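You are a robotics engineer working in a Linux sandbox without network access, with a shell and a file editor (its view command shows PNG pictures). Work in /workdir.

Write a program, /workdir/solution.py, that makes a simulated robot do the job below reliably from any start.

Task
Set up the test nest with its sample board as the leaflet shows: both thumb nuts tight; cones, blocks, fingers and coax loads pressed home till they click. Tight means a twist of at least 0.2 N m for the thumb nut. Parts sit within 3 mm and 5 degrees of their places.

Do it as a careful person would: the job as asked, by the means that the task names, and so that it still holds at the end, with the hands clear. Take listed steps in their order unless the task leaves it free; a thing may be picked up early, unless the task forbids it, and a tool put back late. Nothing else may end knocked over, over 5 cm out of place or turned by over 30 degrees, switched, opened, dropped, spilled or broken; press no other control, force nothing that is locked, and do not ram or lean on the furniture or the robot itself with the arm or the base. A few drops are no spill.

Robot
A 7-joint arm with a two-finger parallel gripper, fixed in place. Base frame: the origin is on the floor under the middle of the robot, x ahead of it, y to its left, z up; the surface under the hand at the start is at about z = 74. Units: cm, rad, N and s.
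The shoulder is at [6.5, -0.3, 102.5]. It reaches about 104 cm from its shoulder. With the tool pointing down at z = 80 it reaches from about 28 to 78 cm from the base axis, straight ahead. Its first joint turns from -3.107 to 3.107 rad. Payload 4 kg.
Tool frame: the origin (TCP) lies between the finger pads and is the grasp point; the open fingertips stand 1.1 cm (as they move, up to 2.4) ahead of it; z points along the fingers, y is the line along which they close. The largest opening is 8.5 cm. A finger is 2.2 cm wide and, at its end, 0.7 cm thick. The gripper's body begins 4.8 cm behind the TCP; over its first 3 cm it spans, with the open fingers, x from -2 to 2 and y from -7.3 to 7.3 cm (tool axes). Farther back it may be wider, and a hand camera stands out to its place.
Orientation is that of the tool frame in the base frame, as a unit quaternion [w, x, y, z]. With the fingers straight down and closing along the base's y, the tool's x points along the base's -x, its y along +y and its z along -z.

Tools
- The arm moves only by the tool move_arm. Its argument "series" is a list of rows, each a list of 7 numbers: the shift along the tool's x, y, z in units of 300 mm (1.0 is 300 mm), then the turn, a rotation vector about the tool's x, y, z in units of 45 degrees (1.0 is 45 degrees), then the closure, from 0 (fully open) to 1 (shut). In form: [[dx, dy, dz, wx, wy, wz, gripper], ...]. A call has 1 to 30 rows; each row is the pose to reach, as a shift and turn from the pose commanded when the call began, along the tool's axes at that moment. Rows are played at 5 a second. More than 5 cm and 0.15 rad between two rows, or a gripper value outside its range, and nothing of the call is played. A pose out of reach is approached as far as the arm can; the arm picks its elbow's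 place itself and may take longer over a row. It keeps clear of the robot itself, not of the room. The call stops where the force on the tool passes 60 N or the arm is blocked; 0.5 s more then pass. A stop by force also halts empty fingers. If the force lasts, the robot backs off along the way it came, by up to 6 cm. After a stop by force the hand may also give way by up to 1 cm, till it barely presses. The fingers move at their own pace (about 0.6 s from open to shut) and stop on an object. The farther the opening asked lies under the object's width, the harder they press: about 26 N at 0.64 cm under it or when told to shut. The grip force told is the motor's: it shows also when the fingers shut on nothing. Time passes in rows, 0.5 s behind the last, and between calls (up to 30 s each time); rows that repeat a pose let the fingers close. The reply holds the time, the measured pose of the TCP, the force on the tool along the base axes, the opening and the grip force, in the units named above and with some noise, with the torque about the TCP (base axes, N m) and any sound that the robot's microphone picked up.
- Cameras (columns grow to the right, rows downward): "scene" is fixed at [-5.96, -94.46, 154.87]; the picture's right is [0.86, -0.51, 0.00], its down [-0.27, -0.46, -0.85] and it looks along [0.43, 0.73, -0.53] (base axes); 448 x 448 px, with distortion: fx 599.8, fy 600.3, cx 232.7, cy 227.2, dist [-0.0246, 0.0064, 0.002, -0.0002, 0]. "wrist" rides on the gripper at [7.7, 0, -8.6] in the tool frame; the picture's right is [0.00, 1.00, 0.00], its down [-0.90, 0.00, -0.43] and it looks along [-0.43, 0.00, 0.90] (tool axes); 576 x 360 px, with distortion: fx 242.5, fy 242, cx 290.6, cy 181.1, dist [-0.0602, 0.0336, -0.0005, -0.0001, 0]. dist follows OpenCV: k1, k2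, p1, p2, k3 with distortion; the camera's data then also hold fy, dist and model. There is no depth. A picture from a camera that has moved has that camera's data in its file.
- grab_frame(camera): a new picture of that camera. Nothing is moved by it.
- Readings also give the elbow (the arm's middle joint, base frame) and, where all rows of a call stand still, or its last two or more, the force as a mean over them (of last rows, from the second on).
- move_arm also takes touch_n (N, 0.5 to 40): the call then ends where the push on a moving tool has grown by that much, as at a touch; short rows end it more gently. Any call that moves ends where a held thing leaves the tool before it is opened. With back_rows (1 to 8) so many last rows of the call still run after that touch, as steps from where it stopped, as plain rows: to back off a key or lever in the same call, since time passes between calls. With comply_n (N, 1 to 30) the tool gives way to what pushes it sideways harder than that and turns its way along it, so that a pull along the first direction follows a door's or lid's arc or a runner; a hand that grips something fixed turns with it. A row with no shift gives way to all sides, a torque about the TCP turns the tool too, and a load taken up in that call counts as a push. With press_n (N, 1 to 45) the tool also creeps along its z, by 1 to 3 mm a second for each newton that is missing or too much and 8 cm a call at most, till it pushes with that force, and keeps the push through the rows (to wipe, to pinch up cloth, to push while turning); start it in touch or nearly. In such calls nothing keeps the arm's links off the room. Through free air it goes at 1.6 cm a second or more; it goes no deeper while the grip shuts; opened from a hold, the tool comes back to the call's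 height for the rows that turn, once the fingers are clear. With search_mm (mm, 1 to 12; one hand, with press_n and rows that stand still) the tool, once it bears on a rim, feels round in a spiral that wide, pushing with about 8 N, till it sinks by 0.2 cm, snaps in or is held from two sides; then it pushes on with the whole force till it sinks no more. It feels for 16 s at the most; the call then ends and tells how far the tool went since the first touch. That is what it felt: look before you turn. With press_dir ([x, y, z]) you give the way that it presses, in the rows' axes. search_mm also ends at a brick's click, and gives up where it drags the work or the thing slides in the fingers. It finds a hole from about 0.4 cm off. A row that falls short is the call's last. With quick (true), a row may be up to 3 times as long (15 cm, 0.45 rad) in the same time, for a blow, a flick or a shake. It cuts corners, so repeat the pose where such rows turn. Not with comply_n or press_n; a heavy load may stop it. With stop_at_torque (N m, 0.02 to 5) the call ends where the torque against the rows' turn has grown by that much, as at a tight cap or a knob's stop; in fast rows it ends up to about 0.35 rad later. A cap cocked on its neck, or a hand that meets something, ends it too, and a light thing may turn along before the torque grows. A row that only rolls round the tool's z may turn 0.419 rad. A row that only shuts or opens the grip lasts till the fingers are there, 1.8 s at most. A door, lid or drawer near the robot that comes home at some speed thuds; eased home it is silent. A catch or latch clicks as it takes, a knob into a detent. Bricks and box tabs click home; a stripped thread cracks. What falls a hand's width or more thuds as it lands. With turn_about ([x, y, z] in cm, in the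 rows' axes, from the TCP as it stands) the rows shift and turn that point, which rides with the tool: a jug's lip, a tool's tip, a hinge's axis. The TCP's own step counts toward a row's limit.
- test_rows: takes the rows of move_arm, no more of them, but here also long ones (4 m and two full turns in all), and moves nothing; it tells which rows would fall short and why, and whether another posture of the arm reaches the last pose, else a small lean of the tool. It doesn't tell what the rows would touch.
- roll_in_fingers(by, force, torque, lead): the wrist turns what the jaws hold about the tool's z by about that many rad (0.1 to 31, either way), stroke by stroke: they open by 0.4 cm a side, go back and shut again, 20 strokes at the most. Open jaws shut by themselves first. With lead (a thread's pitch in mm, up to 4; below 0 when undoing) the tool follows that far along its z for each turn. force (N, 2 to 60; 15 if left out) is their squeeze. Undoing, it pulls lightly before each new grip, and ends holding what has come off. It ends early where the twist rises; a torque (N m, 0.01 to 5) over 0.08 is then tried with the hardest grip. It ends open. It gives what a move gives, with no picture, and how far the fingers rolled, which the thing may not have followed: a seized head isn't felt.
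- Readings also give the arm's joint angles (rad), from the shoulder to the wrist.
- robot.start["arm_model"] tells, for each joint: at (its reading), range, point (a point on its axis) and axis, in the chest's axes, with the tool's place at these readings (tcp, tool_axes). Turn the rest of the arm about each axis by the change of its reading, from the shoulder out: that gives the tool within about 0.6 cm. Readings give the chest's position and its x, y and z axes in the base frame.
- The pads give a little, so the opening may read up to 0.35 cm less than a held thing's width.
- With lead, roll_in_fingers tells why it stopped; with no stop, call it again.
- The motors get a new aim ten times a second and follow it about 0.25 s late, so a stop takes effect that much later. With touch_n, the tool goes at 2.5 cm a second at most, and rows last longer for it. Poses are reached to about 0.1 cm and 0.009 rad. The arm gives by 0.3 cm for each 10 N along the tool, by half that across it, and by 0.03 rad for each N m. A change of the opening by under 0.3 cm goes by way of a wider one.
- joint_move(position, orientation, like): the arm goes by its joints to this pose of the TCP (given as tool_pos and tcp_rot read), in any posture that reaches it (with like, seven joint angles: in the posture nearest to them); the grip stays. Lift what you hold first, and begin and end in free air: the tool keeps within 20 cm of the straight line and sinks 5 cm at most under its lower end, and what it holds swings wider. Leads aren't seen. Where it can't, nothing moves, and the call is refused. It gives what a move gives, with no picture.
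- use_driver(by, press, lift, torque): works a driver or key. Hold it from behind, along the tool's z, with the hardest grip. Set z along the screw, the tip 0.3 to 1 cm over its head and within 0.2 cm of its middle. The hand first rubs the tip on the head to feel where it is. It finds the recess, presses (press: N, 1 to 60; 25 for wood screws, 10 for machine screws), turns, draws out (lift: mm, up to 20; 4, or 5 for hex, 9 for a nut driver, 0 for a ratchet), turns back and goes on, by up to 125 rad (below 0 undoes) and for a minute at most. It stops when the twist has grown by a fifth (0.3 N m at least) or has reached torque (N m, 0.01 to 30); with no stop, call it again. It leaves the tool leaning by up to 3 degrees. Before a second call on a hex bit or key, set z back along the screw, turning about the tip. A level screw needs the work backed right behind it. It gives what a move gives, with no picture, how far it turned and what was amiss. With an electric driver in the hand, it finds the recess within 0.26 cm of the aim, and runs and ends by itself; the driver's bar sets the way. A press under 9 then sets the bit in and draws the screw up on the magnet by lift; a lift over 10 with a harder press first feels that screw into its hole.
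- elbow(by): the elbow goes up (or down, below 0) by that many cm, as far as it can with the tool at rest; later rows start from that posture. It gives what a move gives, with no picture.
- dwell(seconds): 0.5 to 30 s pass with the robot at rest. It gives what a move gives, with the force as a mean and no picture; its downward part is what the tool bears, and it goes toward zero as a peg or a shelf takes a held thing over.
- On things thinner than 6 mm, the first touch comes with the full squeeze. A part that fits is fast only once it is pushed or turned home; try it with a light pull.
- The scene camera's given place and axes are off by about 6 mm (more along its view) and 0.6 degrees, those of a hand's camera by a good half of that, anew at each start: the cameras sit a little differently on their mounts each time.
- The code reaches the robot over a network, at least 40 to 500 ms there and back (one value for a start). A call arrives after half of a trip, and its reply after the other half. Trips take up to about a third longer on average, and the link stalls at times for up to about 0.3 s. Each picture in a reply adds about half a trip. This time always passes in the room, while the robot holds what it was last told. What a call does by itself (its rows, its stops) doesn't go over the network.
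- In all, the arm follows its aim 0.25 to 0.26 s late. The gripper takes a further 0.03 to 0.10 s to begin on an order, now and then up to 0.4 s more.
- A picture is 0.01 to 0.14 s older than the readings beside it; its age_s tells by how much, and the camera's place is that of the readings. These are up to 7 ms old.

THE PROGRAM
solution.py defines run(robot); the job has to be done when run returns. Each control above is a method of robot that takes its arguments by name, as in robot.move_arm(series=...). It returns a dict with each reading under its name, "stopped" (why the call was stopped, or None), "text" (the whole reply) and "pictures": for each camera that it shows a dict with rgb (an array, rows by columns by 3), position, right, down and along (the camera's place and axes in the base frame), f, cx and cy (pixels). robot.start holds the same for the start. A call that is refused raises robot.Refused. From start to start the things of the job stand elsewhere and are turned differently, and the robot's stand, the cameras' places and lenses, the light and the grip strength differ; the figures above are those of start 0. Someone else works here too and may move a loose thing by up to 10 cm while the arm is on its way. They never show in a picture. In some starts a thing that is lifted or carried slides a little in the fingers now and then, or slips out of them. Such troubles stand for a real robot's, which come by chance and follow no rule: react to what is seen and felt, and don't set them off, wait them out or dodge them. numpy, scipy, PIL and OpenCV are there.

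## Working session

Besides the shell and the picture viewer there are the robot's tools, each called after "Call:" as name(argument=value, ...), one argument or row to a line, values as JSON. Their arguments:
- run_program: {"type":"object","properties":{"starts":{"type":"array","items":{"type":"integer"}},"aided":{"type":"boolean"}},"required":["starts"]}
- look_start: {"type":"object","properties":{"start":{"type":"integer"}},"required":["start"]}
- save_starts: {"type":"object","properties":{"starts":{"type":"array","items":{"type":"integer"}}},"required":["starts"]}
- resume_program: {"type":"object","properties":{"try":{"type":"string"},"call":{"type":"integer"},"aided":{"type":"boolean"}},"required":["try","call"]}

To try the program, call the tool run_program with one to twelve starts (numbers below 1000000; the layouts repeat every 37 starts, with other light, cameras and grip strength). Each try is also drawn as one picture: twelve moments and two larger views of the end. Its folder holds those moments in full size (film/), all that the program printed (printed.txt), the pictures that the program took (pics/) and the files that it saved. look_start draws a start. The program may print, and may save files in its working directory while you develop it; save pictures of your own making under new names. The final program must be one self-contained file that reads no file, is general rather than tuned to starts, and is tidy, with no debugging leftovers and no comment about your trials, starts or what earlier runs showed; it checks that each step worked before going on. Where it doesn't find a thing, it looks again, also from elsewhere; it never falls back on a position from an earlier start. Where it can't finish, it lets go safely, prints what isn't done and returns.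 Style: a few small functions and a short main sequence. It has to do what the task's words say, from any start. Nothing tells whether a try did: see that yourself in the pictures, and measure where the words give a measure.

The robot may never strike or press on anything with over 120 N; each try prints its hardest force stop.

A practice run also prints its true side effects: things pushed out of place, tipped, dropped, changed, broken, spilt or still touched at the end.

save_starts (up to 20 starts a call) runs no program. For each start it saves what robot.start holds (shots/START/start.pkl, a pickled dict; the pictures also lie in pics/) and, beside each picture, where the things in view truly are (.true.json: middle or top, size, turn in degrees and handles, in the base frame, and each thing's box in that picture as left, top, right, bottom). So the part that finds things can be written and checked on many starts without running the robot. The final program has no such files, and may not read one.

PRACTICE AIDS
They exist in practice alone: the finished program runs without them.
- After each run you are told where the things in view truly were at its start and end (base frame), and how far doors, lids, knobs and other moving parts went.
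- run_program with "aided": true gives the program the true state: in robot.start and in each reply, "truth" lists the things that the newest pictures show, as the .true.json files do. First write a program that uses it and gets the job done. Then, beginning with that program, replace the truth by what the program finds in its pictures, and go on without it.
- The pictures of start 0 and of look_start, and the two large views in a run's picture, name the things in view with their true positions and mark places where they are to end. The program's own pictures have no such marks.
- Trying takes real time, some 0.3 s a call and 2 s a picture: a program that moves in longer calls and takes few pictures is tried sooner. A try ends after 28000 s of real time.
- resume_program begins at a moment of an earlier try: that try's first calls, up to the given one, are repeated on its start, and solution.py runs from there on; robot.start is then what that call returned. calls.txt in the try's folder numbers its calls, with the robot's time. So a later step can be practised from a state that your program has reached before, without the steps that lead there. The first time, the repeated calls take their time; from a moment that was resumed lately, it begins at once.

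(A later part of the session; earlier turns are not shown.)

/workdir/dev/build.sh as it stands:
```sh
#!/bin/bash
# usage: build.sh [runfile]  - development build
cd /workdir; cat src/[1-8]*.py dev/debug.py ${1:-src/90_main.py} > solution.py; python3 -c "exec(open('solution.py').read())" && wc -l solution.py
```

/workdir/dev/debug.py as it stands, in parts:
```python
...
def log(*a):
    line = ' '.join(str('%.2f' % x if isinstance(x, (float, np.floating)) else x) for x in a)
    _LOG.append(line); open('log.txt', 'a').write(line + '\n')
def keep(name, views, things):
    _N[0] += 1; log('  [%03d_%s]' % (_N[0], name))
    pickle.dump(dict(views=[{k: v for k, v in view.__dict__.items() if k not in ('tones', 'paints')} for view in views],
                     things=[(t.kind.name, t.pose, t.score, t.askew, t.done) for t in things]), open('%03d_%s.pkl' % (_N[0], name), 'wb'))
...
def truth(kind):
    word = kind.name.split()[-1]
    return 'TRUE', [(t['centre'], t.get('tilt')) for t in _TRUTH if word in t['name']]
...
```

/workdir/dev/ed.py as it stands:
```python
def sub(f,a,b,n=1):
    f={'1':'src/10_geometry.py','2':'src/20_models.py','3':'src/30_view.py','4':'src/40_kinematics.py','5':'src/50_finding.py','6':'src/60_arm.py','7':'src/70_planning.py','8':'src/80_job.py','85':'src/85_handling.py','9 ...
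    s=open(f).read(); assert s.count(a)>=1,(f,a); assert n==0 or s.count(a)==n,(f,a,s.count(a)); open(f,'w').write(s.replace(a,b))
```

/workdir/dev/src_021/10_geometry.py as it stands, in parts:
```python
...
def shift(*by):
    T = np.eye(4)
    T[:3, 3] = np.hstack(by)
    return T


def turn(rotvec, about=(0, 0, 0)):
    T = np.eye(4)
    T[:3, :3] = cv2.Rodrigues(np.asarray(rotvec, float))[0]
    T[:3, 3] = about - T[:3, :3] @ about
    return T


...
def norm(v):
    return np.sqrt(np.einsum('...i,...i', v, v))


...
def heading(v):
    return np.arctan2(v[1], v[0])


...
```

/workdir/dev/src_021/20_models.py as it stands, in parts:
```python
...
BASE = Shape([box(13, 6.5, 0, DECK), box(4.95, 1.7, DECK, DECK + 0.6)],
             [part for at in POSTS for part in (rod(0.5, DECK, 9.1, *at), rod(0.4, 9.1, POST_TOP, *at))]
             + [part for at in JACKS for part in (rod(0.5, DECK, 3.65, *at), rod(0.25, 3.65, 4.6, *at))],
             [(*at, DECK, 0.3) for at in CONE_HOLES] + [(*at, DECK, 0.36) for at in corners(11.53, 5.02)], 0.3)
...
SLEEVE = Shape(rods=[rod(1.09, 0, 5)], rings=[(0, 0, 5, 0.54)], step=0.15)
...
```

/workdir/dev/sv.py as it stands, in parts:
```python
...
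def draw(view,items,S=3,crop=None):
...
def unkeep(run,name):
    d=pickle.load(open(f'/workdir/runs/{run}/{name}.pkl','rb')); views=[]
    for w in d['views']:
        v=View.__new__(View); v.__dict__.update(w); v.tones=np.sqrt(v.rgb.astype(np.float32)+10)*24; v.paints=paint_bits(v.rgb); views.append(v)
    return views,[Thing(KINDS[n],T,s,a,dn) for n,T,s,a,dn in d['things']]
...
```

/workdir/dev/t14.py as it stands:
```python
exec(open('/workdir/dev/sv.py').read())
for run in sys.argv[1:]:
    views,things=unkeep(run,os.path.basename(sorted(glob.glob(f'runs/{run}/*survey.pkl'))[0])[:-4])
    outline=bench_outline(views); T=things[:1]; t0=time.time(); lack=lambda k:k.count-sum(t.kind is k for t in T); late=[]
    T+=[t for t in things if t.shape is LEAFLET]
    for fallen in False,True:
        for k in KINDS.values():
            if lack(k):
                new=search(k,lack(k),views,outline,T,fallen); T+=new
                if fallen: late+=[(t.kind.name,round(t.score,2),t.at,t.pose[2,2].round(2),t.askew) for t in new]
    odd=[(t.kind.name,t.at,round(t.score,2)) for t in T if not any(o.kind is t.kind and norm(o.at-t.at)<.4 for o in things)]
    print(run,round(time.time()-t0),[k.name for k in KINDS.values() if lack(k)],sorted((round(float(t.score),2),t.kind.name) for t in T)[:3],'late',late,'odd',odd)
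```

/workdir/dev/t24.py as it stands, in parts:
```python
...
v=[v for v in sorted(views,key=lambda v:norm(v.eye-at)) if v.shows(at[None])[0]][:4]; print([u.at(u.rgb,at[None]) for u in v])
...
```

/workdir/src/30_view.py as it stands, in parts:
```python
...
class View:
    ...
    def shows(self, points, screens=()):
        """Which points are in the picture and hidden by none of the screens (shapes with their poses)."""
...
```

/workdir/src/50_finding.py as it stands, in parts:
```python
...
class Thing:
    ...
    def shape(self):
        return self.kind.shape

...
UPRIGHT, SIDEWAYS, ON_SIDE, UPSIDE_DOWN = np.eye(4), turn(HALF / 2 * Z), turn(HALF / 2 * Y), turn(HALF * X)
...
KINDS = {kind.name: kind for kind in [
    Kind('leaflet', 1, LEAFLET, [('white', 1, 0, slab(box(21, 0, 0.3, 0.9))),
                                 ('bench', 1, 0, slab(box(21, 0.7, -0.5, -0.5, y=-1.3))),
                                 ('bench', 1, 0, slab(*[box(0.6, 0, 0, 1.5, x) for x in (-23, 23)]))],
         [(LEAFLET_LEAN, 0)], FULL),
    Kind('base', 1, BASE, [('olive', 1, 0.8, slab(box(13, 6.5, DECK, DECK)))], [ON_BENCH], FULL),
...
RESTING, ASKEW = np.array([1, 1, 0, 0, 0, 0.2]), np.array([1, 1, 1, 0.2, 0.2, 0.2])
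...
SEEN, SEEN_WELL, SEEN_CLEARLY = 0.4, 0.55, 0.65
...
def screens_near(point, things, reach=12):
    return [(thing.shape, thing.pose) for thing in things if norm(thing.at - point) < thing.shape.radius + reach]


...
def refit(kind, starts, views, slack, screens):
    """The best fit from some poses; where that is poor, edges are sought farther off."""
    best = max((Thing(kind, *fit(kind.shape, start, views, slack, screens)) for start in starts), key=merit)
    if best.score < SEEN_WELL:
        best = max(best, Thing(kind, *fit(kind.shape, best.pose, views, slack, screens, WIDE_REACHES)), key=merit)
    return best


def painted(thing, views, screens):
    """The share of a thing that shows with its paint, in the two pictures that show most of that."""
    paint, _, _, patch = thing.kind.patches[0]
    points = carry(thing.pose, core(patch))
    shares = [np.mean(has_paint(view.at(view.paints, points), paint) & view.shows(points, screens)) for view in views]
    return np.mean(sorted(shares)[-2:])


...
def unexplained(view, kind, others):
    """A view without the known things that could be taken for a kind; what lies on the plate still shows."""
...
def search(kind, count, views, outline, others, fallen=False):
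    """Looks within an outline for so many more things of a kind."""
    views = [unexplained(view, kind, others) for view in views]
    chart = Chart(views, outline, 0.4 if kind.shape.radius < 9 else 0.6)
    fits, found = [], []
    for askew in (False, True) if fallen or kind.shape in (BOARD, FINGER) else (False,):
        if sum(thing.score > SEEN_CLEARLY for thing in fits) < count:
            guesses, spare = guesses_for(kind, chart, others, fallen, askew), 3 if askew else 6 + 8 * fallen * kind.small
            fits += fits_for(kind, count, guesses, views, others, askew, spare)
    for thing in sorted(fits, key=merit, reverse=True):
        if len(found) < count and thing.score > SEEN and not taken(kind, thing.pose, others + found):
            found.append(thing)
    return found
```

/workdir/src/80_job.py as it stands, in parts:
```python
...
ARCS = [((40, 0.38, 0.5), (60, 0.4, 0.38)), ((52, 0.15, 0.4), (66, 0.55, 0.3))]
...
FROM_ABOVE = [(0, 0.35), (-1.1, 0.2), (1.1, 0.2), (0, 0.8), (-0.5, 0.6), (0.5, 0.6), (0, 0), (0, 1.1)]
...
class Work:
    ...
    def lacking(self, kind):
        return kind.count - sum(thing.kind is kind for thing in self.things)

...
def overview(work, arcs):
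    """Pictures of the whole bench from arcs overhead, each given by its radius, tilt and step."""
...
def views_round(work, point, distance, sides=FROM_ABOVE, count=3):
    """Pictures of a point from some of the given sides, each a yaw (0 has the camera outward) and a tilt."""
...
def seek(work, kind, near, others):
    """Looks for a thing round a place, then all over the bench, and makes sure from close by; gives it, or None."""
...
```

```bash
cd /workdir && cat src/80_job.py src/90_main.py dev/debug.py dev/inject.py
```

```text
# ---------------------------------------------------------------- the bench as it is known

def seats(name, places, z, stroke, clicks=False, host='base'):
    return [Seat(KINDS[name], host, shift(x, y, z), stroke, clicks) for x, y in places]


STEPS = [seats('cone', CONE_HOLES, DECK, 1.0, True),
         [seat for paint, x in POCKETS.items() for seat in seats(paint + ' block', [(x, 0)], DECK, 0.6, True)],
         seats('board', [(0, 0)], BOARD_SEAT, 1.1),
         seats('sleeve', POSTS, DECK, POST_TOP - DECK),
         seats('plate', [(0, 0)], PLATE_SEAT, POST_TOP - PLATE_SEAT),
         seats('nut', POSTS, PLATE_TOP, POST_TOP - PLATE_TOP),
         seats('finger', FINGER_HOLES, PLATE_TOP - PLATE_SEAT, 2.9, True, 'plate'),
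         seats('load', JACKS, 3.65, 0.95, True)]
OVERHEAD = 105.0
ARCS = [((40, 0.38, 0.5), (60, 0.4, 0.38)), ((52, 0.15, 0.4), (66, 0.55, 0.3))]
ALL_ROUND = [(-2.4, 0), (-1.2, 0.25), (0, 0), (1.2, 0.25), (2.4, 0), (0, 0.6)]
FROM_ABOVE = [(0, 0.35), (-1.1, 0.2), (1.1, 0.2), (0, 0.8), (-0.5, 0.6), (0.5, 0.6), (0, 0), (0, 1.1)]


def radial_pose(azimuth, radius, tilt, z=OVERHEAD):
    """The tool at a radius from the shoulder's axis, with the camera outward and the fingers tilted outward."""
    return shift(*SHOULDER[:2], 0) @ turn(azimuth * Z) @ shift(radius, 0, z) @ turn(-tilt * Y) @ DOWN


class Work:
    """The arm, what is known of the bench, and the thing in the hand."""

    def __init__(self, robot):
        self.arm, self.azimuths = Arm(robot), bench_azimuths(robot.start['pictures']['scene'])
        self.things, self.outline, self.tried = [], None, []
        self.held, self.plan = None, None

    def named(self, name):
        return next((thing for thing in self.things if thing.kind.name == name), None)

    def others(self, thing=None):
        return [other for other in self.things if other is not thing and other is not self.held]

    def room(self, thing=None):
        return Room(self.others(thing), self.outline, self.tried)

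    def lacking(self, kind):
        return kind.count - sum(thing.kind is kind for thing in self.things)

    def goal(self, seat):
        return self.named(seat.host).pose @ seat.pose

    def load(self):
        """The points of the held thing in the tool frame."""
        return carry(inv(self.plan.grasp), self.held.shape.skin) if self.held else np.zeros((0, 3))

    def look(self):
        view = self.arm.look()
        return view.without([carry(view.tool, self.load())], 3)

    def route(self, goal):
        return route(self.arm.aim, goal, self.room(), self.arm.opening, self.load()[::3])

    def travel(self, goal):
        """Takes the tool to a pose in free air."""
        arm, legs = self.arm, self.route(goal)
        if legs is None:
            raise Mishap('no way leads there')
        up, over, down = legs
        change = joints_for(over[-1], 1) - arm.joints
        if abs(change[2]) + 0.3 * abs(change[6]) < 0.45:
            arrived = arm.play(up + over + down)
        else:
            stops = np.linspace(-1, len(over) - 1, int(np.abs(change[:6]).max() / 0.8) + 2).round().astype(int)[1:]
            arrived = (arm.play(up) and all(arm.swing(over[k], joints_for(over[k], 1)) for k in stops)
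                       and arm.play(down))
        if not arrived:
            raise Mishap(f'the arm was stopped on its way ({arm.stopped})')

    def place(self, thing, pose):
        """Notes a thing's new pose; the parts that are fitted go with the base."""
        move = pose @ inv(thing.pose)
        for other in self.things:
            if other is thing or (other.done and thing.shape is BASE):
                other.pose = move @ other.pose


def bench_azimuths(picture):
    """The range of directions from the shoulder in which the scene camera shows the bench."""
    scene = View(picture, camera_pose(picture))
    pixels = np.argwhere(has_paint(scene.paints, 'bench'))[::7, ::-1]
    points = scene.on_level(pixels, BENCH) - SHOULDER
    return np.percentile(heading(points[norm(points[:, :2]) < 90].T), [1.5, 98.5])


def overview(work, arcs):
    """Pictures of the whole bench from arcs overhead, each given by its radius, tilt and step."""
    arm = work.arm
    ends = sorted(work.azimuths, key=lambda end: abs(end - heading(arm.pose[:3, 3] - SHOULDER)))
    poses = []
    for radius, tilt, step in arcs:
        poses += [radial_pose(azimuth, radius, tilt) for azimuth in spread(*ends, step)]
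        ends.reverse()
    if work.things:
        work.travel(poses[0])
    else:
        arm.line(lifted(arm.aim, max(0, OVERHEAD - arm.aim[2, 3])))
        arm.swing(poses[0], joints_for(poses[0], 0.2))
    views = []
    for pose in poses:
        arm.line(pose)
        views.append(work.look())
    return views


def views_round(work, point, distance, sides=FROM_ABOVE, count=3):
    """Pictures of a point from some of the given sides, each a yaw (0 has the camera outward) and a tilt."""
    views, room = [], work.room()
    for yaw, tilt in sides:
        attitude = turn((heading(point - SHOULDER) + yaw) * Z) @ turn(-tilt * Y) @ DOWN
        camera = attitude @ work.arm.mount
        poses = (shift(point - (distance + more) * camera[:3, 2] - camera[:3, 3]) @ attitude for more in (0, 4, 8))
        pose = next((T for T in poses if reachable(T) and room.clearance(T, work.arm.opening, 5) > 4), None)
        if len(views) < count and pose is not None and work.route(pose):
            work.travel(pose)
            views.append(work.look())
    return views


def find_nest(work, views):
    """Finds the nest's base and the leaflet, and sets the hand camera right by the base."""
    arm = work.arm
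    for guess in likeliest(KINDS['base'], 2, views, work.outline):
        arm.mount = calibrate([guess], views, arm.mount)
        base = settle(guess.kind, guess.pose, views, [])
        if base.score > SEEN:
            work.things = [base, *likeliest(KINDS['leaflet'], 1, views, work.outline)]
            views += views_round(work, base.at, 27, ALL_ROUND, 6)
            arm.mount = calibrate([base], views, arm.mount)


def survey(work):
    """Finds the things on the bench, from a second set of places if the first does not show them all."""
    views = []
    for arcs in ARCS:
        views += overview(work, arcs)
        work.outline = bench_outline(views)
        if not work.things:
            find_nest(work, views)
        for kind in filter(work.lacking, KINDS.values()) if work.things else ():
            work.things += search(kind, work.lacking(kind), views, work.outline, work.things)
        log('survey', len(views), work.arm.mount[:3, 3], min((round(t.score, 2), t.kind.name) for t in work.things), [k.name for k in KINDS.values() if work.lacking(k)], time.process_time())
        keep('survey', views, work.things)
        if not any(map(work.lacking, KINDS.values())):
            return
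    if not work.things:
        raise Hopeless('the nest is not to be seen')


def seek(work, kind, near, others):
    """Looks for a thing round a place, then all over the bench, and makes sure from close by; gives it, or None."""
    views, visited, best = [], [], None
    for arcs in [None] * (near is not None) + ARCS:
        views += overview(work, arcs) if arcs else views_round(work, near, 32)
        for _ in range(3 * bool(views)):
            found = search(kind, 1, views, work.outline, others, fallen=True)
            log('  seek', kind.name, len(views), [(t.score, t.at, t.pose[2, 2], t.askew) for t in found], time.process_time(), truth(kind))
            keep('seek', views, work.things + found)
            if not found:
                break
            if any(norm(found[0].at - place) < 3 for place in visited):
                best = found[0]
                break
            visited.append(found[0].at)
            views += views_round(work, found[0].at, 21 + kind.shape.radius / 2, FROM_ABOVE[1:])
        if best and best.score > (SEEN_WELL if kind.small else SEEN):
            break
    return best


def find_part(work, thing):
    """Looks for a part that is not where it was; it is struck off till it is found."""
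    work.things.remove(thing)
    found = seek(work, thing.kind, np.r_[thing.at[:2], BENCH], work.others())
    work.things += [found] if found else []


def follow_nest(work):
    """Looks for the nest after it has been moved."""
    base = work.named('base')
    found = seek(work, base.kind, base.at, [other for other in work.others(base) if not other.done])
    if not found:
        raise Hopeless('the nest is not to be seen')
    work.place(base, found.pose)


# ---------------------------------------------------------------- the job

def run(robot):
    work, todo = Work(robot), list(itertools.chain(*STEPS))
    try:
        survey(work)
        while todo:
            fill(work, todo[0])
            todo.pop(0)
        print('The test nest is set up.')
    except (Hopeless, Mishap, robot.Refused) as trouble:
        log('Hopeless', trouble)
        print(f'Stopped, since {trouble}. Not fitted:', ', '.join(seat.kind.name for seat in todo))
    stand_clear(work)
    summary(work, todo)


import pickle, time, os
np.set_printoptions(precision=2, suppress=True, linewidth=250)
_LOG, _N = [], [0, 0]
def log(*a):
    line = ' '.join(str('%.2f' % x if isinstance(x, (float, np.floating)) else x) for x in a)
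    _LOG.append(line); open('log.txt', 'a').write(line + '\n')
def keep(name, views, things):
    _N[0] += 1; log('  [%03d_%s]' % (_N[0], name))
    pickle.dump(dict(views=[{k: v for k, v in view.__dict__.items() if k not in ('tones', 'paints')} for view in views],
                     things=[(t.kind.name, t.pose, t.score, t.askew, t.done) for t in things]), open('%03d_%s.pkl' % (_N[0], name), 'wb'))
def sounds(arm):
    return [line[:110] for line in arm.text.split('\n') if not line.startswith(('time', 'tool_pos', 'tcp_rot', 'wrist_f', 'moment', 'grip', 'joint', 'elbow', 'chest', 'mean f'))]
def clock(arm): return 't=' + arm.text.split('\n')[0].split()[-1]
def trace(arm):
    open('trace.txt', 'a').write(' | '.join(l for l in arm.text.split('\n') if not l.startswith(('chest', 'elbow', 'joints allow'))) + '\n')
def summary(work, todo):
    bad = [l[:70] for l in _LOG if l.startswith(('MISHAP', '  File', 'Hopeless'))]
    print('left', len(todo), todo[0].kind.name if todo else '', 'cpu', round(time.process_time()), 'seeks', sum('seek ' in l for l in _LOG), len(bad), bad[:3], _LOG[-1][-150:] if todo else '')
def state(work, label):
    arm = work.arm
    log('  ' + label, arm.pose[:3, 3] - (work.plan.target @ work.plan.grasp)[:3, 3], arm.force, arm.opening, sounds(arm))
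_TRUTH = []
def truth(kind):
    word = kind.name.split()[-1]
    return 'TRUE', [(t['centre'], t.get('tilt')) for t in _TRUTH if word in t['name']]
_init = Arm.__init__
def _init2(self, robot):
    grab = robot.grab_frame
    class R:
        def __getattr__(s, n): return getattr(robot, n)
        def grab_frame(s, **k):
            r = grab(**k); new = r.get('truth') or []
            new = new['things'] if isinstance(new, dict) else new
            names = {t['name'] for t in new}
            _TRUTH[:] = new + [t for t in _TRUTH if t['name'] not in names]
            return r
    _init(self, R())
Arm.__init__ = _init2

# dev only: opens the fingers on the way, to practise the recovery
_rng = np.random.default_rng()
_dropped = {}
_travel = Work.travel
def _travel2(self, goal):
    arm, thing = self.arm, self.held
    name = thing.kind.name if thing else None
    over = thing is not None and not self.plan.staging and norm((goal[:3, 3] - self.plan.target[:3, 3])[:2]) < 5
    if over and _dropped.get(name, 0) < 1 and _rng.uniform() < P_DROP.get(name.split()[-1], 0):
        legs = self.route(goal)
        if legs and abs((joints_for(legs[1][-1], 1) - arm.joints)[6]) < 2.5:
            _dropped[name] = _dropped.get(name, 0) + 1
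            poses = (legs[0] + legs[1] + legs[2])[:26]
            k = int(_rng.integers(0, len(poses))); poses = (poses + poses[-1:] * 3)[:k + 4]
            moves = [inv(arm.aim) @ T for T in poses]
            rows = [[*map(float, np.r_[D[:3, 3] / 30, rotvec(D) / (np.pi / 4)]), arm.closure if i < k else 0.3] for i, D in enumerate(moves)]
            arm.note(arm.robot.move_arm(series=rows)); arm.aim = arm.pose
            log('DROP', name, poses[k][:3, 3], k, len(poses))
            raise Mishap('dropped')
    return _travel(self, goal)
Work.travel = _travel2
P_DROP = dict(cone=0.35, block=0.5, board=0.6, sleeve=0.4, plate=0.6, nut=0.45, finger=0.3, load=0.5)
```

```bash
cd /workdir && cat src/85_handling.py; cat dev/t22.py dev/t24.py dev/sum.py
```

```text
# ---------------------------------------------------------------- taking a part and putting it down

def confirm(work, thing, views, enough=SEEN):
    """Fits a thing anew in close pictures; tells whether it is still where it was."""
    slack = ASKEW if len(views) > 1 else RESTING
    found = refit(thing.kind, [thing.pose], views, slack, screens_near(thing.at, work.others(thing)))
    log('  see', thing.kind.name, len(views), found.score, found.at - thing.at, apart(found.pose, thing.pose)[1] * 57.3)
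    keep('see', views, work.things)
    if found.score > SEEN and not (thing.done and thing.shape is SLEEVE):
        work.place(thing, found.pose)
    return found.score > enough


def close_in(work, thing, plan):
    """Brings the open fingers round a thing, looking at it on the way; tells whether the plan still holds."""
    arm, planned = work.arm, thing.pose
    hold = inv(planned) @ plan.source @ plan.grasp
    arm.grip(plan.opening + 2)
    views = views_round(work, thing.at, 22, FROM_ABOVE[1:], 2) if thing.askew or thing.shape is BOARD else []
    work.tried.append(planned @ hold)
    work.travel(backed(planned @ hold, 6))
    there = confirm(work, thing, [work.look(), *views])
    if there and np.greater(apart(planned @ hold, thing.pose @ hold), (0.8, 0.15)).any():
        return False
    if there:
        arm.grip(plan.opening)
        arm.home_in(backed(thing.pose @ hold, 4.5))
        there = arm.line(backed(thing.pose @ hold, 0.4), 0.5, touch_n=4) and confirm(work, thing, [work.look()], 0.15)
    if not there:
        log('  note not there', arm.stopped)
        arm.line(backed(planned @ hold, 6), 1.0)
        find_part(work, thing)
        return False
    arm.home_in(thing.pose @ hold)
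    plan.source = thing.pose @ inv(planned) @ plan.source
    return True


def take(work, thing, plan):
    """Grips a thing and lifts it; tells whether it is in the hand."""
    arm = work.arm
    if not close_in(work, thing, plan):
        return False
    arm.grip(0)
    plan.grasp = plan.grasp @ shift((inv(plan.source @ plan.grasp) @ arm.pose)[:3, 3] * (1, 0, 1))
    work.held, work.plan = thing, plan
    log('  gripped', arm.opening, plan.width, (inv(plan.source @ plan.grasp) @ arm.pose)[:3, 3], arm.force)
    if abs(arm.opening - plan.width) < 0.4 and arm.lift(2):
        return True
    log('  note not lifted', arm.stopped, arm.force)
    let_go(work)
    thing.askew = True
    return False


def let_go(work):
    """Opens the fingers a little and draws them back."""
    arm = work.arm
    work.held.pose = arm.pose @ inv(work.plan.grasp)
    arm.grip(max(work.plan.width, arm.opening) + 2 * RELEASE_GAP)
    work.held = None
    arm.retreat(3)


def check_hold(work):
    """Sees how the held thing sits in the fingers, and corrects the grasp if it has slid."""
    thing, plan = work.held, work.plan
    if work.arm.opening < 0.4:
        raise Mishap(f'the {thing.kind.name} has slipped out')
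    view = work.arm.look()
    expected = view.tool @ inv(plan.grasp)
    seen, score = fit(thing.shape, expected, [view], IN_FINGERS, axes=view.tool[:3, :3])
    slide = norm(view.project(carry(seen, thing.shape.skin)) - view.project(carry(expected, thing.shape.skin))).max()
    log('  hold', score, slide, (carry(seen, thing.shape.middle) - carry(expected, thing.shape.middle)) @ view.tool[:3, :3], rotvec(seen @ inv(expected)) @ view.tool[:3, :3] * 57.3, work.arm.opening)
    keep('hold', [view], [Thing(thing.kind, expected), Thing(thing.kind, seen)])
    if slide > 3 and score > 0.3:
        plan.grasp = inv(seen) @ view.tool


def put_down(work, target, stroke):
    """Lowers the held thing over a stroke till it is borne, and lets go."""
    arm, thing = work.arm, work.held
    work.travel(lifted(target @ work.plan.grasp, stroke + 1.5))
    check_hold(work)
    arm.home_in(lifted(target @ work.plan.grasp, stroke))
    arm.bear(4, stroke + 0.5)
    log('  put', arm.pose[:3, 3] - (target @ work.plan.grasp)[:3, 3], arm.force)
    let_go(work)
    thing.pose, thing.askew = target, False


def put_back(work):
    """Puts the held thing down where it was taken from."""
    put_down(work, work.plan.source, 3.3)


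def loose(work, kind):
    """The parts of a kind that are still to be fitted, only those on the nest if any lie there."""
    if not any(thing.kind is kind and not thing.done for thing in work.things):
        found = seek(work, kind, None, work.others())
        if not found:
            raise Hopeless(f'no {kind.name} is to be seen')
        work.things.append(found)
    things = [thing for thing in work.things if thing.kind is kind and not thing.done]
    return [thing for thing in things if borne(thing.at, DECK, [work.named('base')])] or things


def stage(work, thing, plan):
    """Moves a thing to the open bench; one whose lie was in doubt is made out afresh there."""
    doubtful = thing.askew
    if take(work, thing, plan):
        put_down(work, plan.target, plan.short + 1)
        if doubtful:
            find_part(work, thing)


def drag(work, thing, T, slide):
    """Draws a thing out of a tight place under the shut fingertips, and looks where it has come to lie."""
    arm = work.arm
    arm.grip(0)
    work.travel(backed(lifted(T, 1.5), 3))
    arm.home_in(lifted(T, 1.5))
    arm.bear(4, 2.2)
    log('  note drag', arm.pose[:3, 3] - T[:3, 3], arm.force, slide)
    arm.press(4, 1 + 0.6 * norm(slide), slide, touch_n=10)
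    log('  note dragged', arm.pose[:3, 3] - T[:3, 3], arm.force, arm.stopped)
    arm.lift(1)
    arm.retreat(3)
    find_part(work, thing)


def fetch(work, seat):
    """Takes a part for a seat, or else moves one to where it can be taken; tells whether one is in the hand."""
    goal, things = work.goal(seat), loose(work, seat.kind)
    direct = [(thing, plan) for thing in things if (plan := plan_fitting(thing, seat, goal, work.room(thing)))]
    direct.sort(key=lambda pair: pair[1].cost)
    doubtful = direct and direct[0][0].askew and seat.kind.shape in (CONE, BLOCK, NUT)
    for thing in [direct[0][0]] if doubtful else [] if direct else things:
        if plan := plan_staging(thing, seat, goal, work.room(thing)):
            log(seat.kind.name, 'staging', plan.cost, plan.short, 'up', plan.source[2, 2], plan.target[2, 2], clock(work.arm), time.process_time())
            return stage(work, thing, plan)
    if direct:
        log(seat.kind.name, 'direct', direct[0][1].cost, direct[0][1].short, 'pitch', np.degrees(np.arccos(-direct[0][1].grasp[2, 2])), clock(work.arm), time.process_time())
        return take(work, *direct[0])
    for thing in things:
        if plan := plan_dragging(thing, work.room(thing)):
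            return drag(work, thing, *plan)
    raise Hopeless(f'there is no way to take the {seat.kind.name}')


# ---------------------------------------------------------------- fitting a part

def line_up(work, seat):
    """Holds the part just over its seat, after a fresh look at both."""
    arm, plan, host = work.arm, work.plan, work.named(seat.host)
    target = inv(host.pose) @ plan.target
    hover = lifted(plan.target @ plan.grasp, seat.stroke + 1.5)
    views = views_round(work, host.at, 22, count=1) if hover[2, 0] < -0.3 else []
    there = bool(views) and confirm(work, host, views)
    work.travel(hover)
    check_hold(work)
    if not (there or confirm(work, host, [work.look()])):
        follow_nest(work)
        plan.target = host.pose @ target
        raise Mishap('the nest has been moved')
    plan.target = host.pose @ target
    if not arm.home_in(lifted(plan.target @ plan.grasp, seat.stroke + 0.3)):
        raise Mishap(f'the arm was stopped over the nest ({arm.stopped})')


def proud(work):
    """How far the held part stands above its seat."""
    return work.arm.pose[2, 3] - (work.plan.target @ work.plan.grasp)[2, 3]


def enter(work, seat):
    """Lowers the part into its seat with a light push, feeling for the way in if it bears on a rim."""
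    arm = work.arm
    arm.bear(5, seat.stroke + 0.8)
    state(work, 'bear')
    if proud(work) > min(seat.stroke - 0.25, 3):
        arm.press(8, 1.6, search_mm=5)
        state(work, 'search')
    if arm.opening < work.plan.width - 0.5 or proud(work) > seat.stroke - 0.25:
        raise Mishap(f'the {seat.kind.name} did not go in')


def press_till_click(work, clicks, forces):
    """Pushes harder and harder till a click is heard, then eases off; tells whether it came."""
    arm = work.arm
    for force in forces:
        if arm.clicks == clicks:
            arm.press(force, 1.6)
            state(work, f'press {force}')
    arm.press(2, 1.2)
    return arm.clicks > clicks


def push_on_top(work, thing, seat, clicks):
    """Pushes on a part with the shut fingertips; tells whether it clicks, or else sits as low as it should."""
    arm = work.arm
    top, along = carry(thing.pose, TOPS[thing.shape]) + fingertip(0) * Z, heading(work.named('base').pose[:, 0])
    poses = [shift(top) @ turn((along + k * HALF / 2) * Z) @ DOWN for k in range(4)]
    poses = [T for T in poses if reachable(T, lifted(T, 3)) and work.room(thing).clearance(T, 0) > -0.05]
    if not poses:
        return False
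    T = min(poses, key=lambda T: abs(joints_for(T)[6] - arm.joints[6]))
    arm.grip(0)
    work.travel(lifted(T, 3))
    arm.home_in(lifted(T, 2))
    arm.bear(5, 2.5)
    home = press_till_click(work, clicks, (20, 32, 44)) if seat.clicks else abs(arm.pose[2, 3] - T[2, 3]) < 0.2
    log('  top', arm.pose[:3, 3] - T[:3, 3], arm.force, home)
    arm.retreat(3)
    return home


def tighten(work):
    """Runs the held nut down its post; tells whether it has taken the full twist."""
    arm = work.arm
    for _ in range(6):
        arm.note(arm.robot.roll_in_fingers(by=31, force=20, torque=NUT_TORQUE, lead=THREAD_PITCH_MM))
        arm.aim = arm.pose
        state(work, 'roll')
        if arm.stopped:
            return 'torque asked' in arm.stopped
    return False


def fit_part(work, seat):
    """Fits the held part into its seat, and makes sure that it is home."""
    thing, plan, clicks = work.held, work.plan, work.arm.clicks
    line_up(work, seat)
    enter(work, seat)
    if seat.clicks:
        home = plan.grasp[2, 2] < -0.95 and plan.short == 0 and press_till_click(work, clicks, (20,))
    else:
        home = tighten(work) if thing.shape is NUT else abs(proud(work)) < 0.2
    let_go(work)
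    thing.pose, thing.askew, thing.done = plan.target, False, True
    if thing.shape is SLEEVE:
        thing.done = confirm(work, thing, [work.look()], 0.2)
    elif thing.shape is NUT:
        thing.done = home and push_on_top(work, thing, seat, clicks)
    else:
        thing.done = home or push_on_top(work, thing, seat, clicks)
    if not thing.done:
        thing.askew = True
        raise Mishap(f'the {seat.kind.name} did not go home')


def recover(work):
    """Draws the hand clear after a mishap; looks for a part that has slipped out, puts back one that will not go in."""
    arm, thing = work.arm, work.held
    arm.aim = arm.pose
    if not thing:
        arm.retreat(3 * (arm.pose[2, 3] < BENCH + 18))
        return
    arm.grip(0)
    if arm.opening < 0.4:
        let_go(work)
        find_part(work, thing)
        return
    work.plan.failures += 1
    arm.lift(2)
    if work.plan.failures > 2 or work.plan.staging:
        put_back(work)
        find_part(work, thing)


def fill(work, seat):
    """Gets a part into a seat, trying again after mishaps."""
    work.tried, troubled = [], False
    for _ in range(20):
        try:
            if troubled:
                recover(work)
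                troubled = False
            if work.held or fetch(work, seat):
                return fit_part(work, seat)
        except (Mishap, work.arm.robot.Refused) as mishap:
            log('MISHAP', mishap, clock(work.arm), work.arm.pose[:3, 3], work.arm.opening)
            keep('mishap', [work.arm.look()], work.things)
            troubled = True
    raise Hopeless(f'the {seat.kind.name} could not be fitted')


def stand_clear(work):
    """Puts back what is still held, and raises the hand well over the bench."""
    arm = work.arm
    arm.aim = arm.pose
    try:
        if work.held:
            put_back(work)
    except (Mishap, arm.robot.Refused):
        arm.bear(4, arm.pose[2, 3] - BENCH)
        let_go(work)
    arm.line(lifted(arm.aim, max(0, OVERHEAD - arm.aim[2, 3])), 2.0)
# offline seek: args run/NNN kind [keep-last]
exec(open('/workdir/dev/sv.py').read())
for a in sys.argv[1:]:
    a,name=a.split(':'); name=name.replace('_',' '); run,n=a.split('/')
    views,things=unkeep(run,os.path.basename(glob.glob(f'runs/{run}/{n}*.pkl')[0])[:-4])
    outline=bench_outline(unkeep(run,'001_survey')[0]); kind=KINDS[name]
    L=open(f'runs/{run}/log.txt').read().split('\n'); i=[j for j,l in enumerate(L) if l.startswith(f'  [{n}')][0]
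    had='[]' not in L[i-1].split('TRUE')[0]; old=things[-1] if had else None
    others=things[:-1] if had else things
    if run.startswith('019'):
        if sum(t.kind is kind for t in others)==kind.count:
            c=[t for t in others if t.kind is kind and not t.done]
            sc=[settle(kind,t.pose,views,[o for o in others if o is not t]).score+ (not any(v.shows(t.at[None])[0] for v in views)) for t in c]; others.remove(c[int(np.argmin(sc))])
    t0=time.time(); found=search(kind,1,views,outline,others,True)
    print(a,name,len(views),'old',old and (old.at,old.pose[2,2].round(2)),'new',[(round(float(t.score),2),t.at,float(t.pose[2,2].round(2)),t.askew) for t in found],round(time.time()-t0),'s', L[i-1].split('TRUE')[1] if 'TRUE' in L[i-1] else '',flush=True)
# why is a thing at a true place not found: run/NNN kind x,y,z
exec(open('/workdir/dev/sv.py').read())
run,n=sys.argv[1].split('/'); kind=KINDS[sys.argv[2].replace('_',' ')]; at=np.array(eval(sys.argv[3]),float)
views,things=unkeep(run,os.path.basename(glob.glob(f'runs/{run}/{n}*.pkl')[0])[:-4]); outline=bench_outline(unkeep(run,'001_survey')[0])
if things[-1].kind is kind and not things[-1].done and len(sys.argv)<5: things.pop()
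vs=[unexplained(v,kind,things) for v in views]; chart=Chart(vs,outline,0.4)
for askew in False,True:
    g=guesses_for(kind,chart,things,True,askew); near=[(i,T) for i,T in enumerate(g) if norm((carry(T,kind.shape.middle)-at)[:2])<2.5]
    print('guesses',len(g),[i for i,_ in near])
    for i,T in near[:4]:
        t=settle(kind,T,vs,things,askew); print(i,carry(T,kind.shape.middle),T[2,2].round(1),'->',t.at,t.pose[2,2].round(2),round(t.score,2),round(painted(t,vs,[]),2))
v=[v for v in sorted(views,key=lambda v:norm(v.eye-at)) if v.shows(at[None])[0]][:4]; print([u.at(u.rgb,at[None]) for u in v])
cv2.imwrite('v/a.png',np.vstack([np.hstack([crop(u,cv2.resize(im(u),None,fx=3,fy=3,interpolation=0),at,240,240,3) for u in v]) for im in (lambda u:u.rgb[:,:,::-1].copy(),lambda u:np.dstack([(has_paint(u.paints,kind.patches[0][0])*255).astype(np.uint8)]*3))]))
import sys,glob,re
run=sys.argv[1]; sel=sys.argv[2:]
for d in sorted(glob.glob(f'/workdir/runs/{run}_start*'),key=lambda d:int(d.split('start')[-1])):
    k=d.split('start')[-1]
    if sel and k not in sel: continue
    L=open(d+'/log.txt').read().split('\n'); cur=''; last=''; n=0; print('== start',k)
    for i,l in enumerate(L):
        if re.match(r'\w.* (direct|staging)',l): cur=' '.join(l.split()[:3])+' '+re.search(r't=\S+',l).group(0); n+=1
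        f=l.split(); nxt=L[i+1].strip() if i+1<len(L) and L[i+1].startswith('  [') else ''
        show=(l.startswith(('MISHAP','  seek','  search','  press 32','  press 44','  undo','  note')) or (l.startswith('  hold') and (float(f[2])>2.5 or float(f[1])<0.35))
              or (l.startswith('survey') and "['" in l) or (l.startswith('  see ') and float(re.search(r' \d (\d\.\d\d) ',l).group(1))<0.45) or (l.startswith('  top') and 'False' in l))
        if show:
            l=re.sub(r"np\.float64\((.{5}).*?\)",r'\1',l); l=re.sub(r'(\d\.\d\d)\d+',r'\1',l); l=re.sub(r"'the tool went since the first touch",'went',l); l=re.sub(r"stopped in row \d+: ",'',l); l=re.sub(r' +',' ',l)
            if l[:30]==last[:30] and l.startswith('MISHAP no way'): continue
            print(f'[{cur}]' if cur else '',l[:135],nxt); last=l; cur=''
```

```bash
cd /workdir && cat dev/sv.py; grep -n "seek sleeve" -A1 runs/020_start19/log.txt | cut -c1-260; grep -n "seek sleeve" -A1 runs/021_start32/log.txt | cut -c1-260; grep -n "seek sleeve" -A1 runs/021_start31/log.txt runs/021_start27/log.txt | cut -c1-260
```

```text
import pickle,time,glob,json,sys,os
for f in sorted(glob.glob('/workdir/src/[1-8]*.py')): exec(compile(open(f).read(),f,'exec'))
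np.set_printoptions(precision=2,suppress=True,linewidth=200)
def P(x,y,z,yaw=0): return shift(x,y,z)@turn(yaw*Z)
def load(k,run='009'):
    d=f'/workdir/runs/{run}_start{k}/'; pics=[pickle.load(open(d+f'S{i}.pkl','rb')) for i in range(len(glob.glob(d+'S*.pkl')))]
    views=[]
    for p in pics:
        T=shift(p['tool_pos']); T[:3,:3]=p['R']; views.append(View(p,T,inv(T)@camera_pose(p))); [views[-1].cover(carry(T,list(itertools.product(*(b+[-.2,.2]))))) for b in hand_boxes(8.54)[:8]]
    truth=json.load(open(f'/workdir/shots/{k%37}/pics/000_scene.true.json'))
    truth=truth if isinstance(truth,list) else truth['things']
    for p in pics:
        for t in p['truth'] or []:
            if not any(o['name']==t['name'] and norm(np.subtract(o['centre'],t['centre']))<.6 for o in truth): truth.append(t)
    return views,truth
class Th:
    def __init__(s,shape,pose,name=''): s.shape=shape; s.pose=pose; s.name=name
    at=property(lambda s:s.pose[:3,3])
SH={'test nest base':BASE,'sample board':BOARD,'spacer sleeve':SLEEVE,'press plate':PLATE,'guide cone':CONE,'probe block':BLOCK,'thumb nut':NUT,'push finger':FINGER}
def true_things(truth):
    out=[]
    for t in truth:
        sh=SH.get(t['name'])
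        if sh is None: print('other',t); continue
        c=np.array(t['centre']); y=np.radians(t['yaw'])
        if t['name']=='push finger':
            if t['tilt']<80: continue
            T=P(*c,y)@turn(np.pi/2*X)@shift(-sh.middle)
        elif t['tilt']>2: continue
        else: T=P(c[0],c[1],t['foot_top_z'][0]+(1 if sh is CONE else 0),y)
        out.append(Th(sh,T,t['name']))
    return out
def draw(view,items,S=3,crop=None):
    im=cv2.resize(view.rgb[:,:,::-1],None,fx=S,fy=S,interpolation=cv2.INTER_CUBIC)
    for sh,T in items:
        e=visible_edges(view,sh,T,[i for i in items if i[1] is not T])[0]
        if len(e):
            for u in view.project(carry(T,e)): cv2.circle(im,tuple(int(x) for x in ((u+.5)*S-.5)*16),11,(255,0,255),-1,cv2.LINE_AA,4)
    if crop is not None:
        c,w,h=crop; u=view.project(np.array([c],float))[0]*S; im=cv2.getRectSubPix(im,(w,h),(float(u[0]),float(u[1])))
    return im
def unkeep(run,name):
    d=pickle.load(open(f'/workdir/runs/{run}/{name}.pkl','rb')); views=[]
    for w in d['views']:
        v=View.__new__(View); v.__dict__.update(w); v.tones=np.sqrt(v.rgb.astype(np.float32)+10)*24; v.paints=paint_bits(v.rgb); views.append(v)
    return views,[Thing(KINDS[n],T,s,a,dn) for n,T,s,a,dn in d['things']]
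def crop(view,im,c,w,h,S):
    u=view.project(np.array([c],float))[0]*S; return cv2.getRectSubPix(im,(w,h),(float(u[0]),float(u[1])))
241:  seek sleeve 3 [(0.4916195528133075, array([ 49.35, -18.68,  75.39]), np.float64(-1.2119770732544667e-10), False)] 451.69 ('TRUE', [([49.3, 12.6, 75.0], 90), ([58.3, 36.1, 76.5], 0)])
242-  [088_seek]
243:  seek sleeve 6 [(0.5713620018896346, array([ 49.33, -18.94,  75.09]), np.float64(-3.5601654117883634e-09), False)] 467.76 ('TRUE', [([49.3, 12.6, 75.0], 90), ([58.3, 36.1, 76.5], 0)])
244-  [089_seek]
156:  seek sleeve 3 [(0.566200077038988, array([53.27, -5.44, 75.09]), np.float64(-1.873572881483933e-09), False)] 174.96 ('TRUE', [])
157-  [055_seek]
158:  seek sleeve 6 [(np.float64(0.5300155415828154), array([80.64, 16.19, 75.09]), np.float64(-2.8354824547028036e-10), False)] 193.43 ('TRUE', [])
159-  [056_seek]
160:  seek sleeve 8 [(0.43510427155758047, array([27.87, -3.02, 75.09]), np.float64(4.287291960773753e-10), False)] 214.65 ('TRUE', [])
161-  [057_seek]
162:  seek sleeve 24 [] 258.59 ('TRUE', [])
163-  [058_seek]
164:  seek sleeve 39 [] 310.21 ('TRUE', [])
165-  [059_seek]
166:  seek sleeve 13 [(np.float64(0.44701871051459147), array([36.09, -9.36, 75.09]), np.float64(4.0492632871213196e-11), False)] 345.07 ('TRUE', [])
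167-  [060_seek]
168:  seek sleeve 16 [(0.435828136149264, array([76.33,  7.76, 75.09]), np.float64(-8.162326090196199e-10), False)] 386.16 ('TRUE', [])
169-  [061_seek]
170:  seek sleeve 19 [] 430.52 ('TRUE', [])
171-  [062_seek]
172:  seek sleeve 34 [(0.40508582053837017, array([76.61, 16.55, 75.09]), np.float64(8.259865506659738e-10), False)] 478.42 ('TRUE', [])
173-  [063_seek]
174:  seek sleeve 37 [] 518.53 ('TRUE', [])
175-  [064_seek]
runs/021_start31/log.txt:136:  seek sleeve 3 [(0.6075191958396816, array([ 44.44, -19.03,  75.09]), np.float64(2.486801209598811e-10), False)] 162.71 ('TRUE', [])
runs/021_start31/log.txt-137-  [049_seek]
runs/021_start31/log.txt:138:  seek sleeve 6 [(0.4844384558636216, array([37.76, 24.95, 75.09]), np.float64(-3.1929801435444273e-10), False)] 199.30 ('TRUE', [])
runs/021_start31/log.txt-139-  [050_seek]
runs/021_start31/log.txt:140:  seek sleeve 9 [(0.40980383321104524, array([ 44.42, -18.71,  75.39]), np.float64(-1.8463592790787128e-09), False)] 235.13 ('TRUE', [])
runs/021_start31/log.txt-141-  [051_seek]
runs/021_start31/log.txt:142:  seek sleeve 25 [(0.5108615052644887, array([ 44.42, -18.73,  75.09]), np.float64(-4.487138264073563e-11), False)] 299.52 ('TRUE', [])
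runs/021_start31/log.txt-143-  [052_seek]
--
runs/021_start31/log.txt:155:  seek sleeve 3 [] 573.36 ('TRUE', [])
runs/021_start31/log.txt-156-  [056_seek]
runs/021_start31/log.txt:157:  seek sleeve 16 [(0.7370950508024328, array([42.02, 14.29, 76.5 ]), np.float64(1.0), False)] 592.74 ('TRUE', [])
runs/021_start31/log.txt-158-  [057_seek]
runs/021_start31/log.txt:159:  seek sleeve 19 [(0.6525926957307747, array([42.04, 14.29, 76.5 ]), np.float64(1.0), False)] 612.95 ('TRUE', [])
runs/021_start31/log.txt-160-  [058_seek]
--
runs/021_start27/log.txt:157:  seek sleeve 3 [(np.float64(0.5497043200811632), array([ 49.42, -27.37,  75.39]), np.float64(-1.4746755250763427e-09), False)] 229.15 ('TRUE', [])
runs/021_start27/log.txt-158-  [057_seek]
runs/021_start27/log.txt:159:  seek sleeve 6 [(0.4318082204318025, array([ 49.37, -16.74,  75.09]), np.float64(-7.696241037544405e-10), False)] 245.15 ('TRUE', [])
runs/021_start27/log.txt-160-  [058_seek]
runs/021_start27/log.txt:161:  seek sleeve 9 [] 275.17 ('TRUE', [])
runs/021_start27/log.txt-162-  [059_seek]
runs/021_start27/log.txt:163:  seek sleeve 21 [(0.7927867655226395, array([ 55.03, -40.85,  75.09]), np.float64(-1.3572157708302916e-09), False)] 292.39 ('TRUE', [])
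runs/021_start27/log.txt-164-  [060_seek]
runs/021_start27/log.txt:165:  seek sleeve 24 [(0.7835026942775817, array([ 55.03, -40.87,  75.09]), np.float64(-1.884711663868073e-09), False)] 302.70 ('TRUE', [])
runs/021_start27/log.txt-166-  [061_seek]
```

```bash
cd /workdir && time python3 dev/t22.py 021_start32/055:sleeve 021_start32/058:sleeve 021_start31/049:sleeve 021_start27/057:sleeve 021_start27/058:sleeve 020_start19/088:sleeve 020_start19/089:sleeve
```

```text
021_start32/055 sleeve 3 old (array([53.27, -5.44, 75.09]), np.float64(-0.0)) new [(0.58, array([53.13, -8.25, 75.39]), -0.0, False)] 11 s ', [])
021_start32/058 sleeve 24 old None new [(0.77, array([ 61.55, -23.58,  76.5 ]), 1.0, False)] 7 s ', [])
021_start31/049 sleeve 3 old (array([ 44.44, -19.03,  75.09]), np.float64(0.0)) new [(0.78, array([42.02, 14.3 , 76.5 ]), 1.0, False)] 4 s ', [])
021_start27/057 sleeve 3 old (array([ 49.42, -27.37,  75.39]), np.float64(-0.0)) new [(0.87, array([ 54.98, -40.83,  75.09]), -0.0, False)] 7 s ', [])
021_start27/058 sleeve 6 old (array([ 49.37, -16.74,  75.09]), np.float64(-0.0)) new [(0.79, array([ 55.03, -40.85,  75.09]), -0.0, False)] 5 s ', [])
020_start19/088 sleeve 3 old (array([ 49.35, -18.68,  75.39]), np.float64(-0.0)) new [(0.52, array([ 49.4 , -19.01,  75.09]), 0.0, False)] 17 s ', [([49.3, 12.6, 75.0], 90), ([58.3, 36.1, 76.5], 0)])
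020_start19/089 sleeve 6 old (array([ 49.33, -18.94,  75.09]), np.float64(-0.0)) new [(0.56, array([ 49.1 , -46.21,  76.35]), -0.11, True)] 17 s ', [([49.3, 12.6, 75.0], 90), ([58.3, 36.1, 76.5], 0)])
real	1m18.389s
user	1m17.749s
sys	0m0.808s
```

```bash
cd /workdir && python3 dev/t24.py 020_start19/089 sleeve 49.3,12.6,75 && python3 - <<'E'
exec(open('/workdir/dev/sv.py').read())
views,things=unkeep('020_start19','089_seek')
at=np.array([49.3,12.6,75.09]); things=things[:-1]
vs=[unexplained(v,KINDS['sleeve'],things) for v in views]
near=sorted(vs,key=lambda v:norm(v.eye-at)+99*(not v.shows(at[None])[0]))[:5]
print([ (norm(v.eye-at).round(0),v.shows(at[None])[0]) for v in near])
res=[]
for yaw in np.arange(0,np.pi,np.pi/12):
    T=shift(at)@turn(yaw*Z)@ON_SIDE@shift(0,0,-2.5)
    t=refit(KINDS['sleeve'],[T],near,RESTING,screens_near(at,things)); res.append(t); print(round(yaw,2),t.at,round(heading(t.pose[:,2]),2),round(t.score,2),round(painted(t,near,screens_near(at,things)),2))
b=max(res,key=merit)
cv2.imwrite('v/b.png',np.hstack([draw(v,[(SLEEVE,b.pose)]+[(o.shape,o.pose) for o in things if o.shape is BASE],5,(at,330,330)) for v in near if v.shows(at[None])[0]]))
E
```

```text
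guesses 157 [12, 29, 30]
12 [49.4  12.4  75.09] 0.0 -> [49.6  12.92 75.09] -0.0 0.47 0.64
29 [50.6 10.8 76.5] 1.0 -> [50.59 10.61 76.5 ] 1.0 0.23 0.86
30 [50.6 10.8 76.5] 1.0 -> [50.59 10.61 76.5 ] 1.0 0.23 0.86
guesses 276 [53, 56, 62, 83, 84, 95, 97, 98, 122, 163, 172, 191, 198, 200, 241]
53 [49.4  12.4  75.39] 0.0 -> [50.3  12.1  75.56] 0.05 0.6 0.73
56 [49.8  11.6  76.72] 0.0 -> [49.73 11.83 76.47] -0.01 0.44 0.7
62 [49.4  11.6  78.06] 0.0 -> [49.67 12.57 76.21] -0.34 0.42 0.6
83 [50.2  10.4  79.47] 1.0 -> [50.66 10.64 79.96] 0.99 0.3 0.76
[array([[46, 50, 56]], dtype=uint8), array([[55, 59, 65]], dtype=uint8)]
[(np.float64(30.0), np.True_), (np.float64(33.0), np.True_), (np.float64(35.0), np.False_), (np.float64(36.0), np.False_), (np.float64(36.0), np.False_)]
0.0 [49.36 12.58 75.09] -0.07 0.21 0.56
0.26 [49.52 12.35 75.09] 0.02 0.19 0.58
0.52 [50.12 11.98 75.09] 0.35 0.2 0.68
0.79 [48.87 12.86 75.09] 0.93 0.14 0.45
1.05 [49.03 12.72 75.09] 0.89 0.13 0.49
1.31 [49.21 11.49 75.09] 1.71 0.21 0.59
1.57 [49.35 11.54 75.09] 1.9 0.22 0.69
1.83 [49.38 11.66 75.09] 2.0 0.26 0.74
2.09 [49.58 12.93 75.09] 2.4 0.5 0.64
2.36 [49.26 12.51 75.09] 2.38 0.52 0.68
2.62 [49.57 12.94 75.09] 2.4 0.5 0.63
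2.88 [49.57 12.93 75.09] 2.41 0.5 0.64
```

View /workdir/v/b.png

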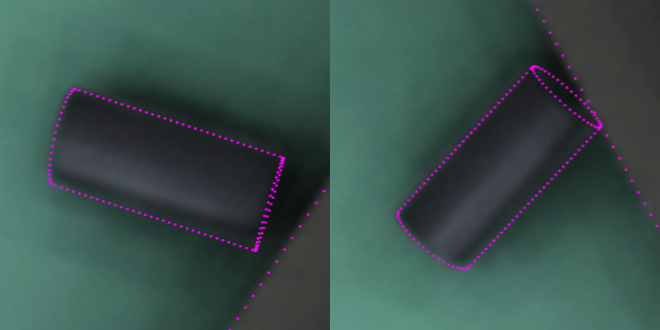

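```bash
cd /workdir && python3 - <<'E'
exec(open('dev/ed.py').read())
sub('5','''    """Looks within an outline for so many more things of a kind."""''','''    """Looks within an outline for so many more things of a kind; gives all that may be one, the likeliest first."""''')
sub('5','''        if len(found) < count and thing.score > SEEN and not''','''        if thing.score > SEEN and not''')
sub('8','''search(kind, work.lacking(kind), views, work.outline, work.things)
''','''search(kind, work.lacking(kind), views, work.outline, work.things)[:work.lacking(kind)]
''')
s=open('src/80_job.py').read()
a=s.index('def seek('); b=s.index('def find_part')
s=s[:a]+'''def seek(work, kind, near, others):
    """Looks for a thing round a place, then all over the bench, and makes sure from close by; gives it, or None."""
    views, visited, found = [], [], []
    for arcs in [None] * (near is not None) + ARCS:
        views += overview(work, arcs) if arcs else views_round(work, near, 32)
        for _ in range(4 * bool(views)):
            found = search(kind, 1, views, work.outline, others, fallen=True)[:3]
            log('  seek', kind.name, len(views), [(t.score, t.at, t.pose[2, 2], t.askew) for t in found], time.process_time(), truth(kind))
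            keep('seek', views, work.things + found[:1])
            fresh = [thing for thing in found if all(norm(thing.at - place) > 3 for place in visited)]
            if found and found[0] not in fresh and found[0].score > (SEEN_CLEARLY if kind.small else SEEN):
                return found[0]
            if not fresh:
                break
            visited.append(fresh[0].at)
            views += views_round(work, fresh[0].at, 21 + kind.shape.radius / 2, FROM_ABOVE[1:])
    return found[0] if found else None


'''+s[b:]
open('src/80_job.py','w').write(s)
E
grep -h "  seek" runs/0{19,20,21}_start*/log.txt | python3 -c "
import sys,re,collections
d=collections.defaultdict(list)
for l in sys.stdin:
    m=re.search(r'seek (\D+) (\d+) \[\((?:np.float64\()?(\d\.\d\d)',l)
    if m and int(m.group(2))>3: d[m.group(1).split()[-1]].append(float(m.group(3)))
for k,v in d.items(): print(k,sorted(v))
"
```

```text
finger [0.58, 0.65, 0.68, 0.71, 0.72, 0.72, 0.75, 0.76, 0.77, 0.79, 0.79, 0.79]
sleeve [0.4, 0.4, 0.43, 0.43, 0.43, 0.44, 0.48, 0.51, 0.53, 0.53, 0.57, 0.59, 0.6, 0.61, 0.65, 0.7, 0.72, 0.73, 0.73, 0.77, 0.78, 0.78, 0.79, 0.79]
block [0.59, 0.6, 0.67, 0.67, 0.67, 0.68, 0.68, 0.69, 0.7, 0.7, 0.71, 0.71, 0.71, 0.72, 0.73, 0.75, 0.77, 0.79, 0.85]
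nut [0.61, 0.61, 0.63, 0.65, 0.68, 0.68, 0.69, 0.73, 0.76]
cone [0.44, 0.55, 0.65, 0.66, 0.67, 0.68, 0.73, 0.75, 0.76, 0.78, 0.78, 0.8, 0.82]
board [0.53, 0.61, 0.66, 0.67, 0.68, 0.68, 0.71, 0.72, 0.72]
load [0.55, 0.59, 0.65]
plate [0.8, 0.87, 0.92]
```

```bash
cd /workdir && sed -i 's/found=search(kind,1,views,outline,others,True)/found=search(kind,1,views,outline,others,True)[:3]/' dev/t22.py && grep -n "search(" dev/t14.py; dev/build.sh
```

```text
9:                new=search(k,lack(k),views,outline,T,fallen); T+=new
1756 solution.py
```

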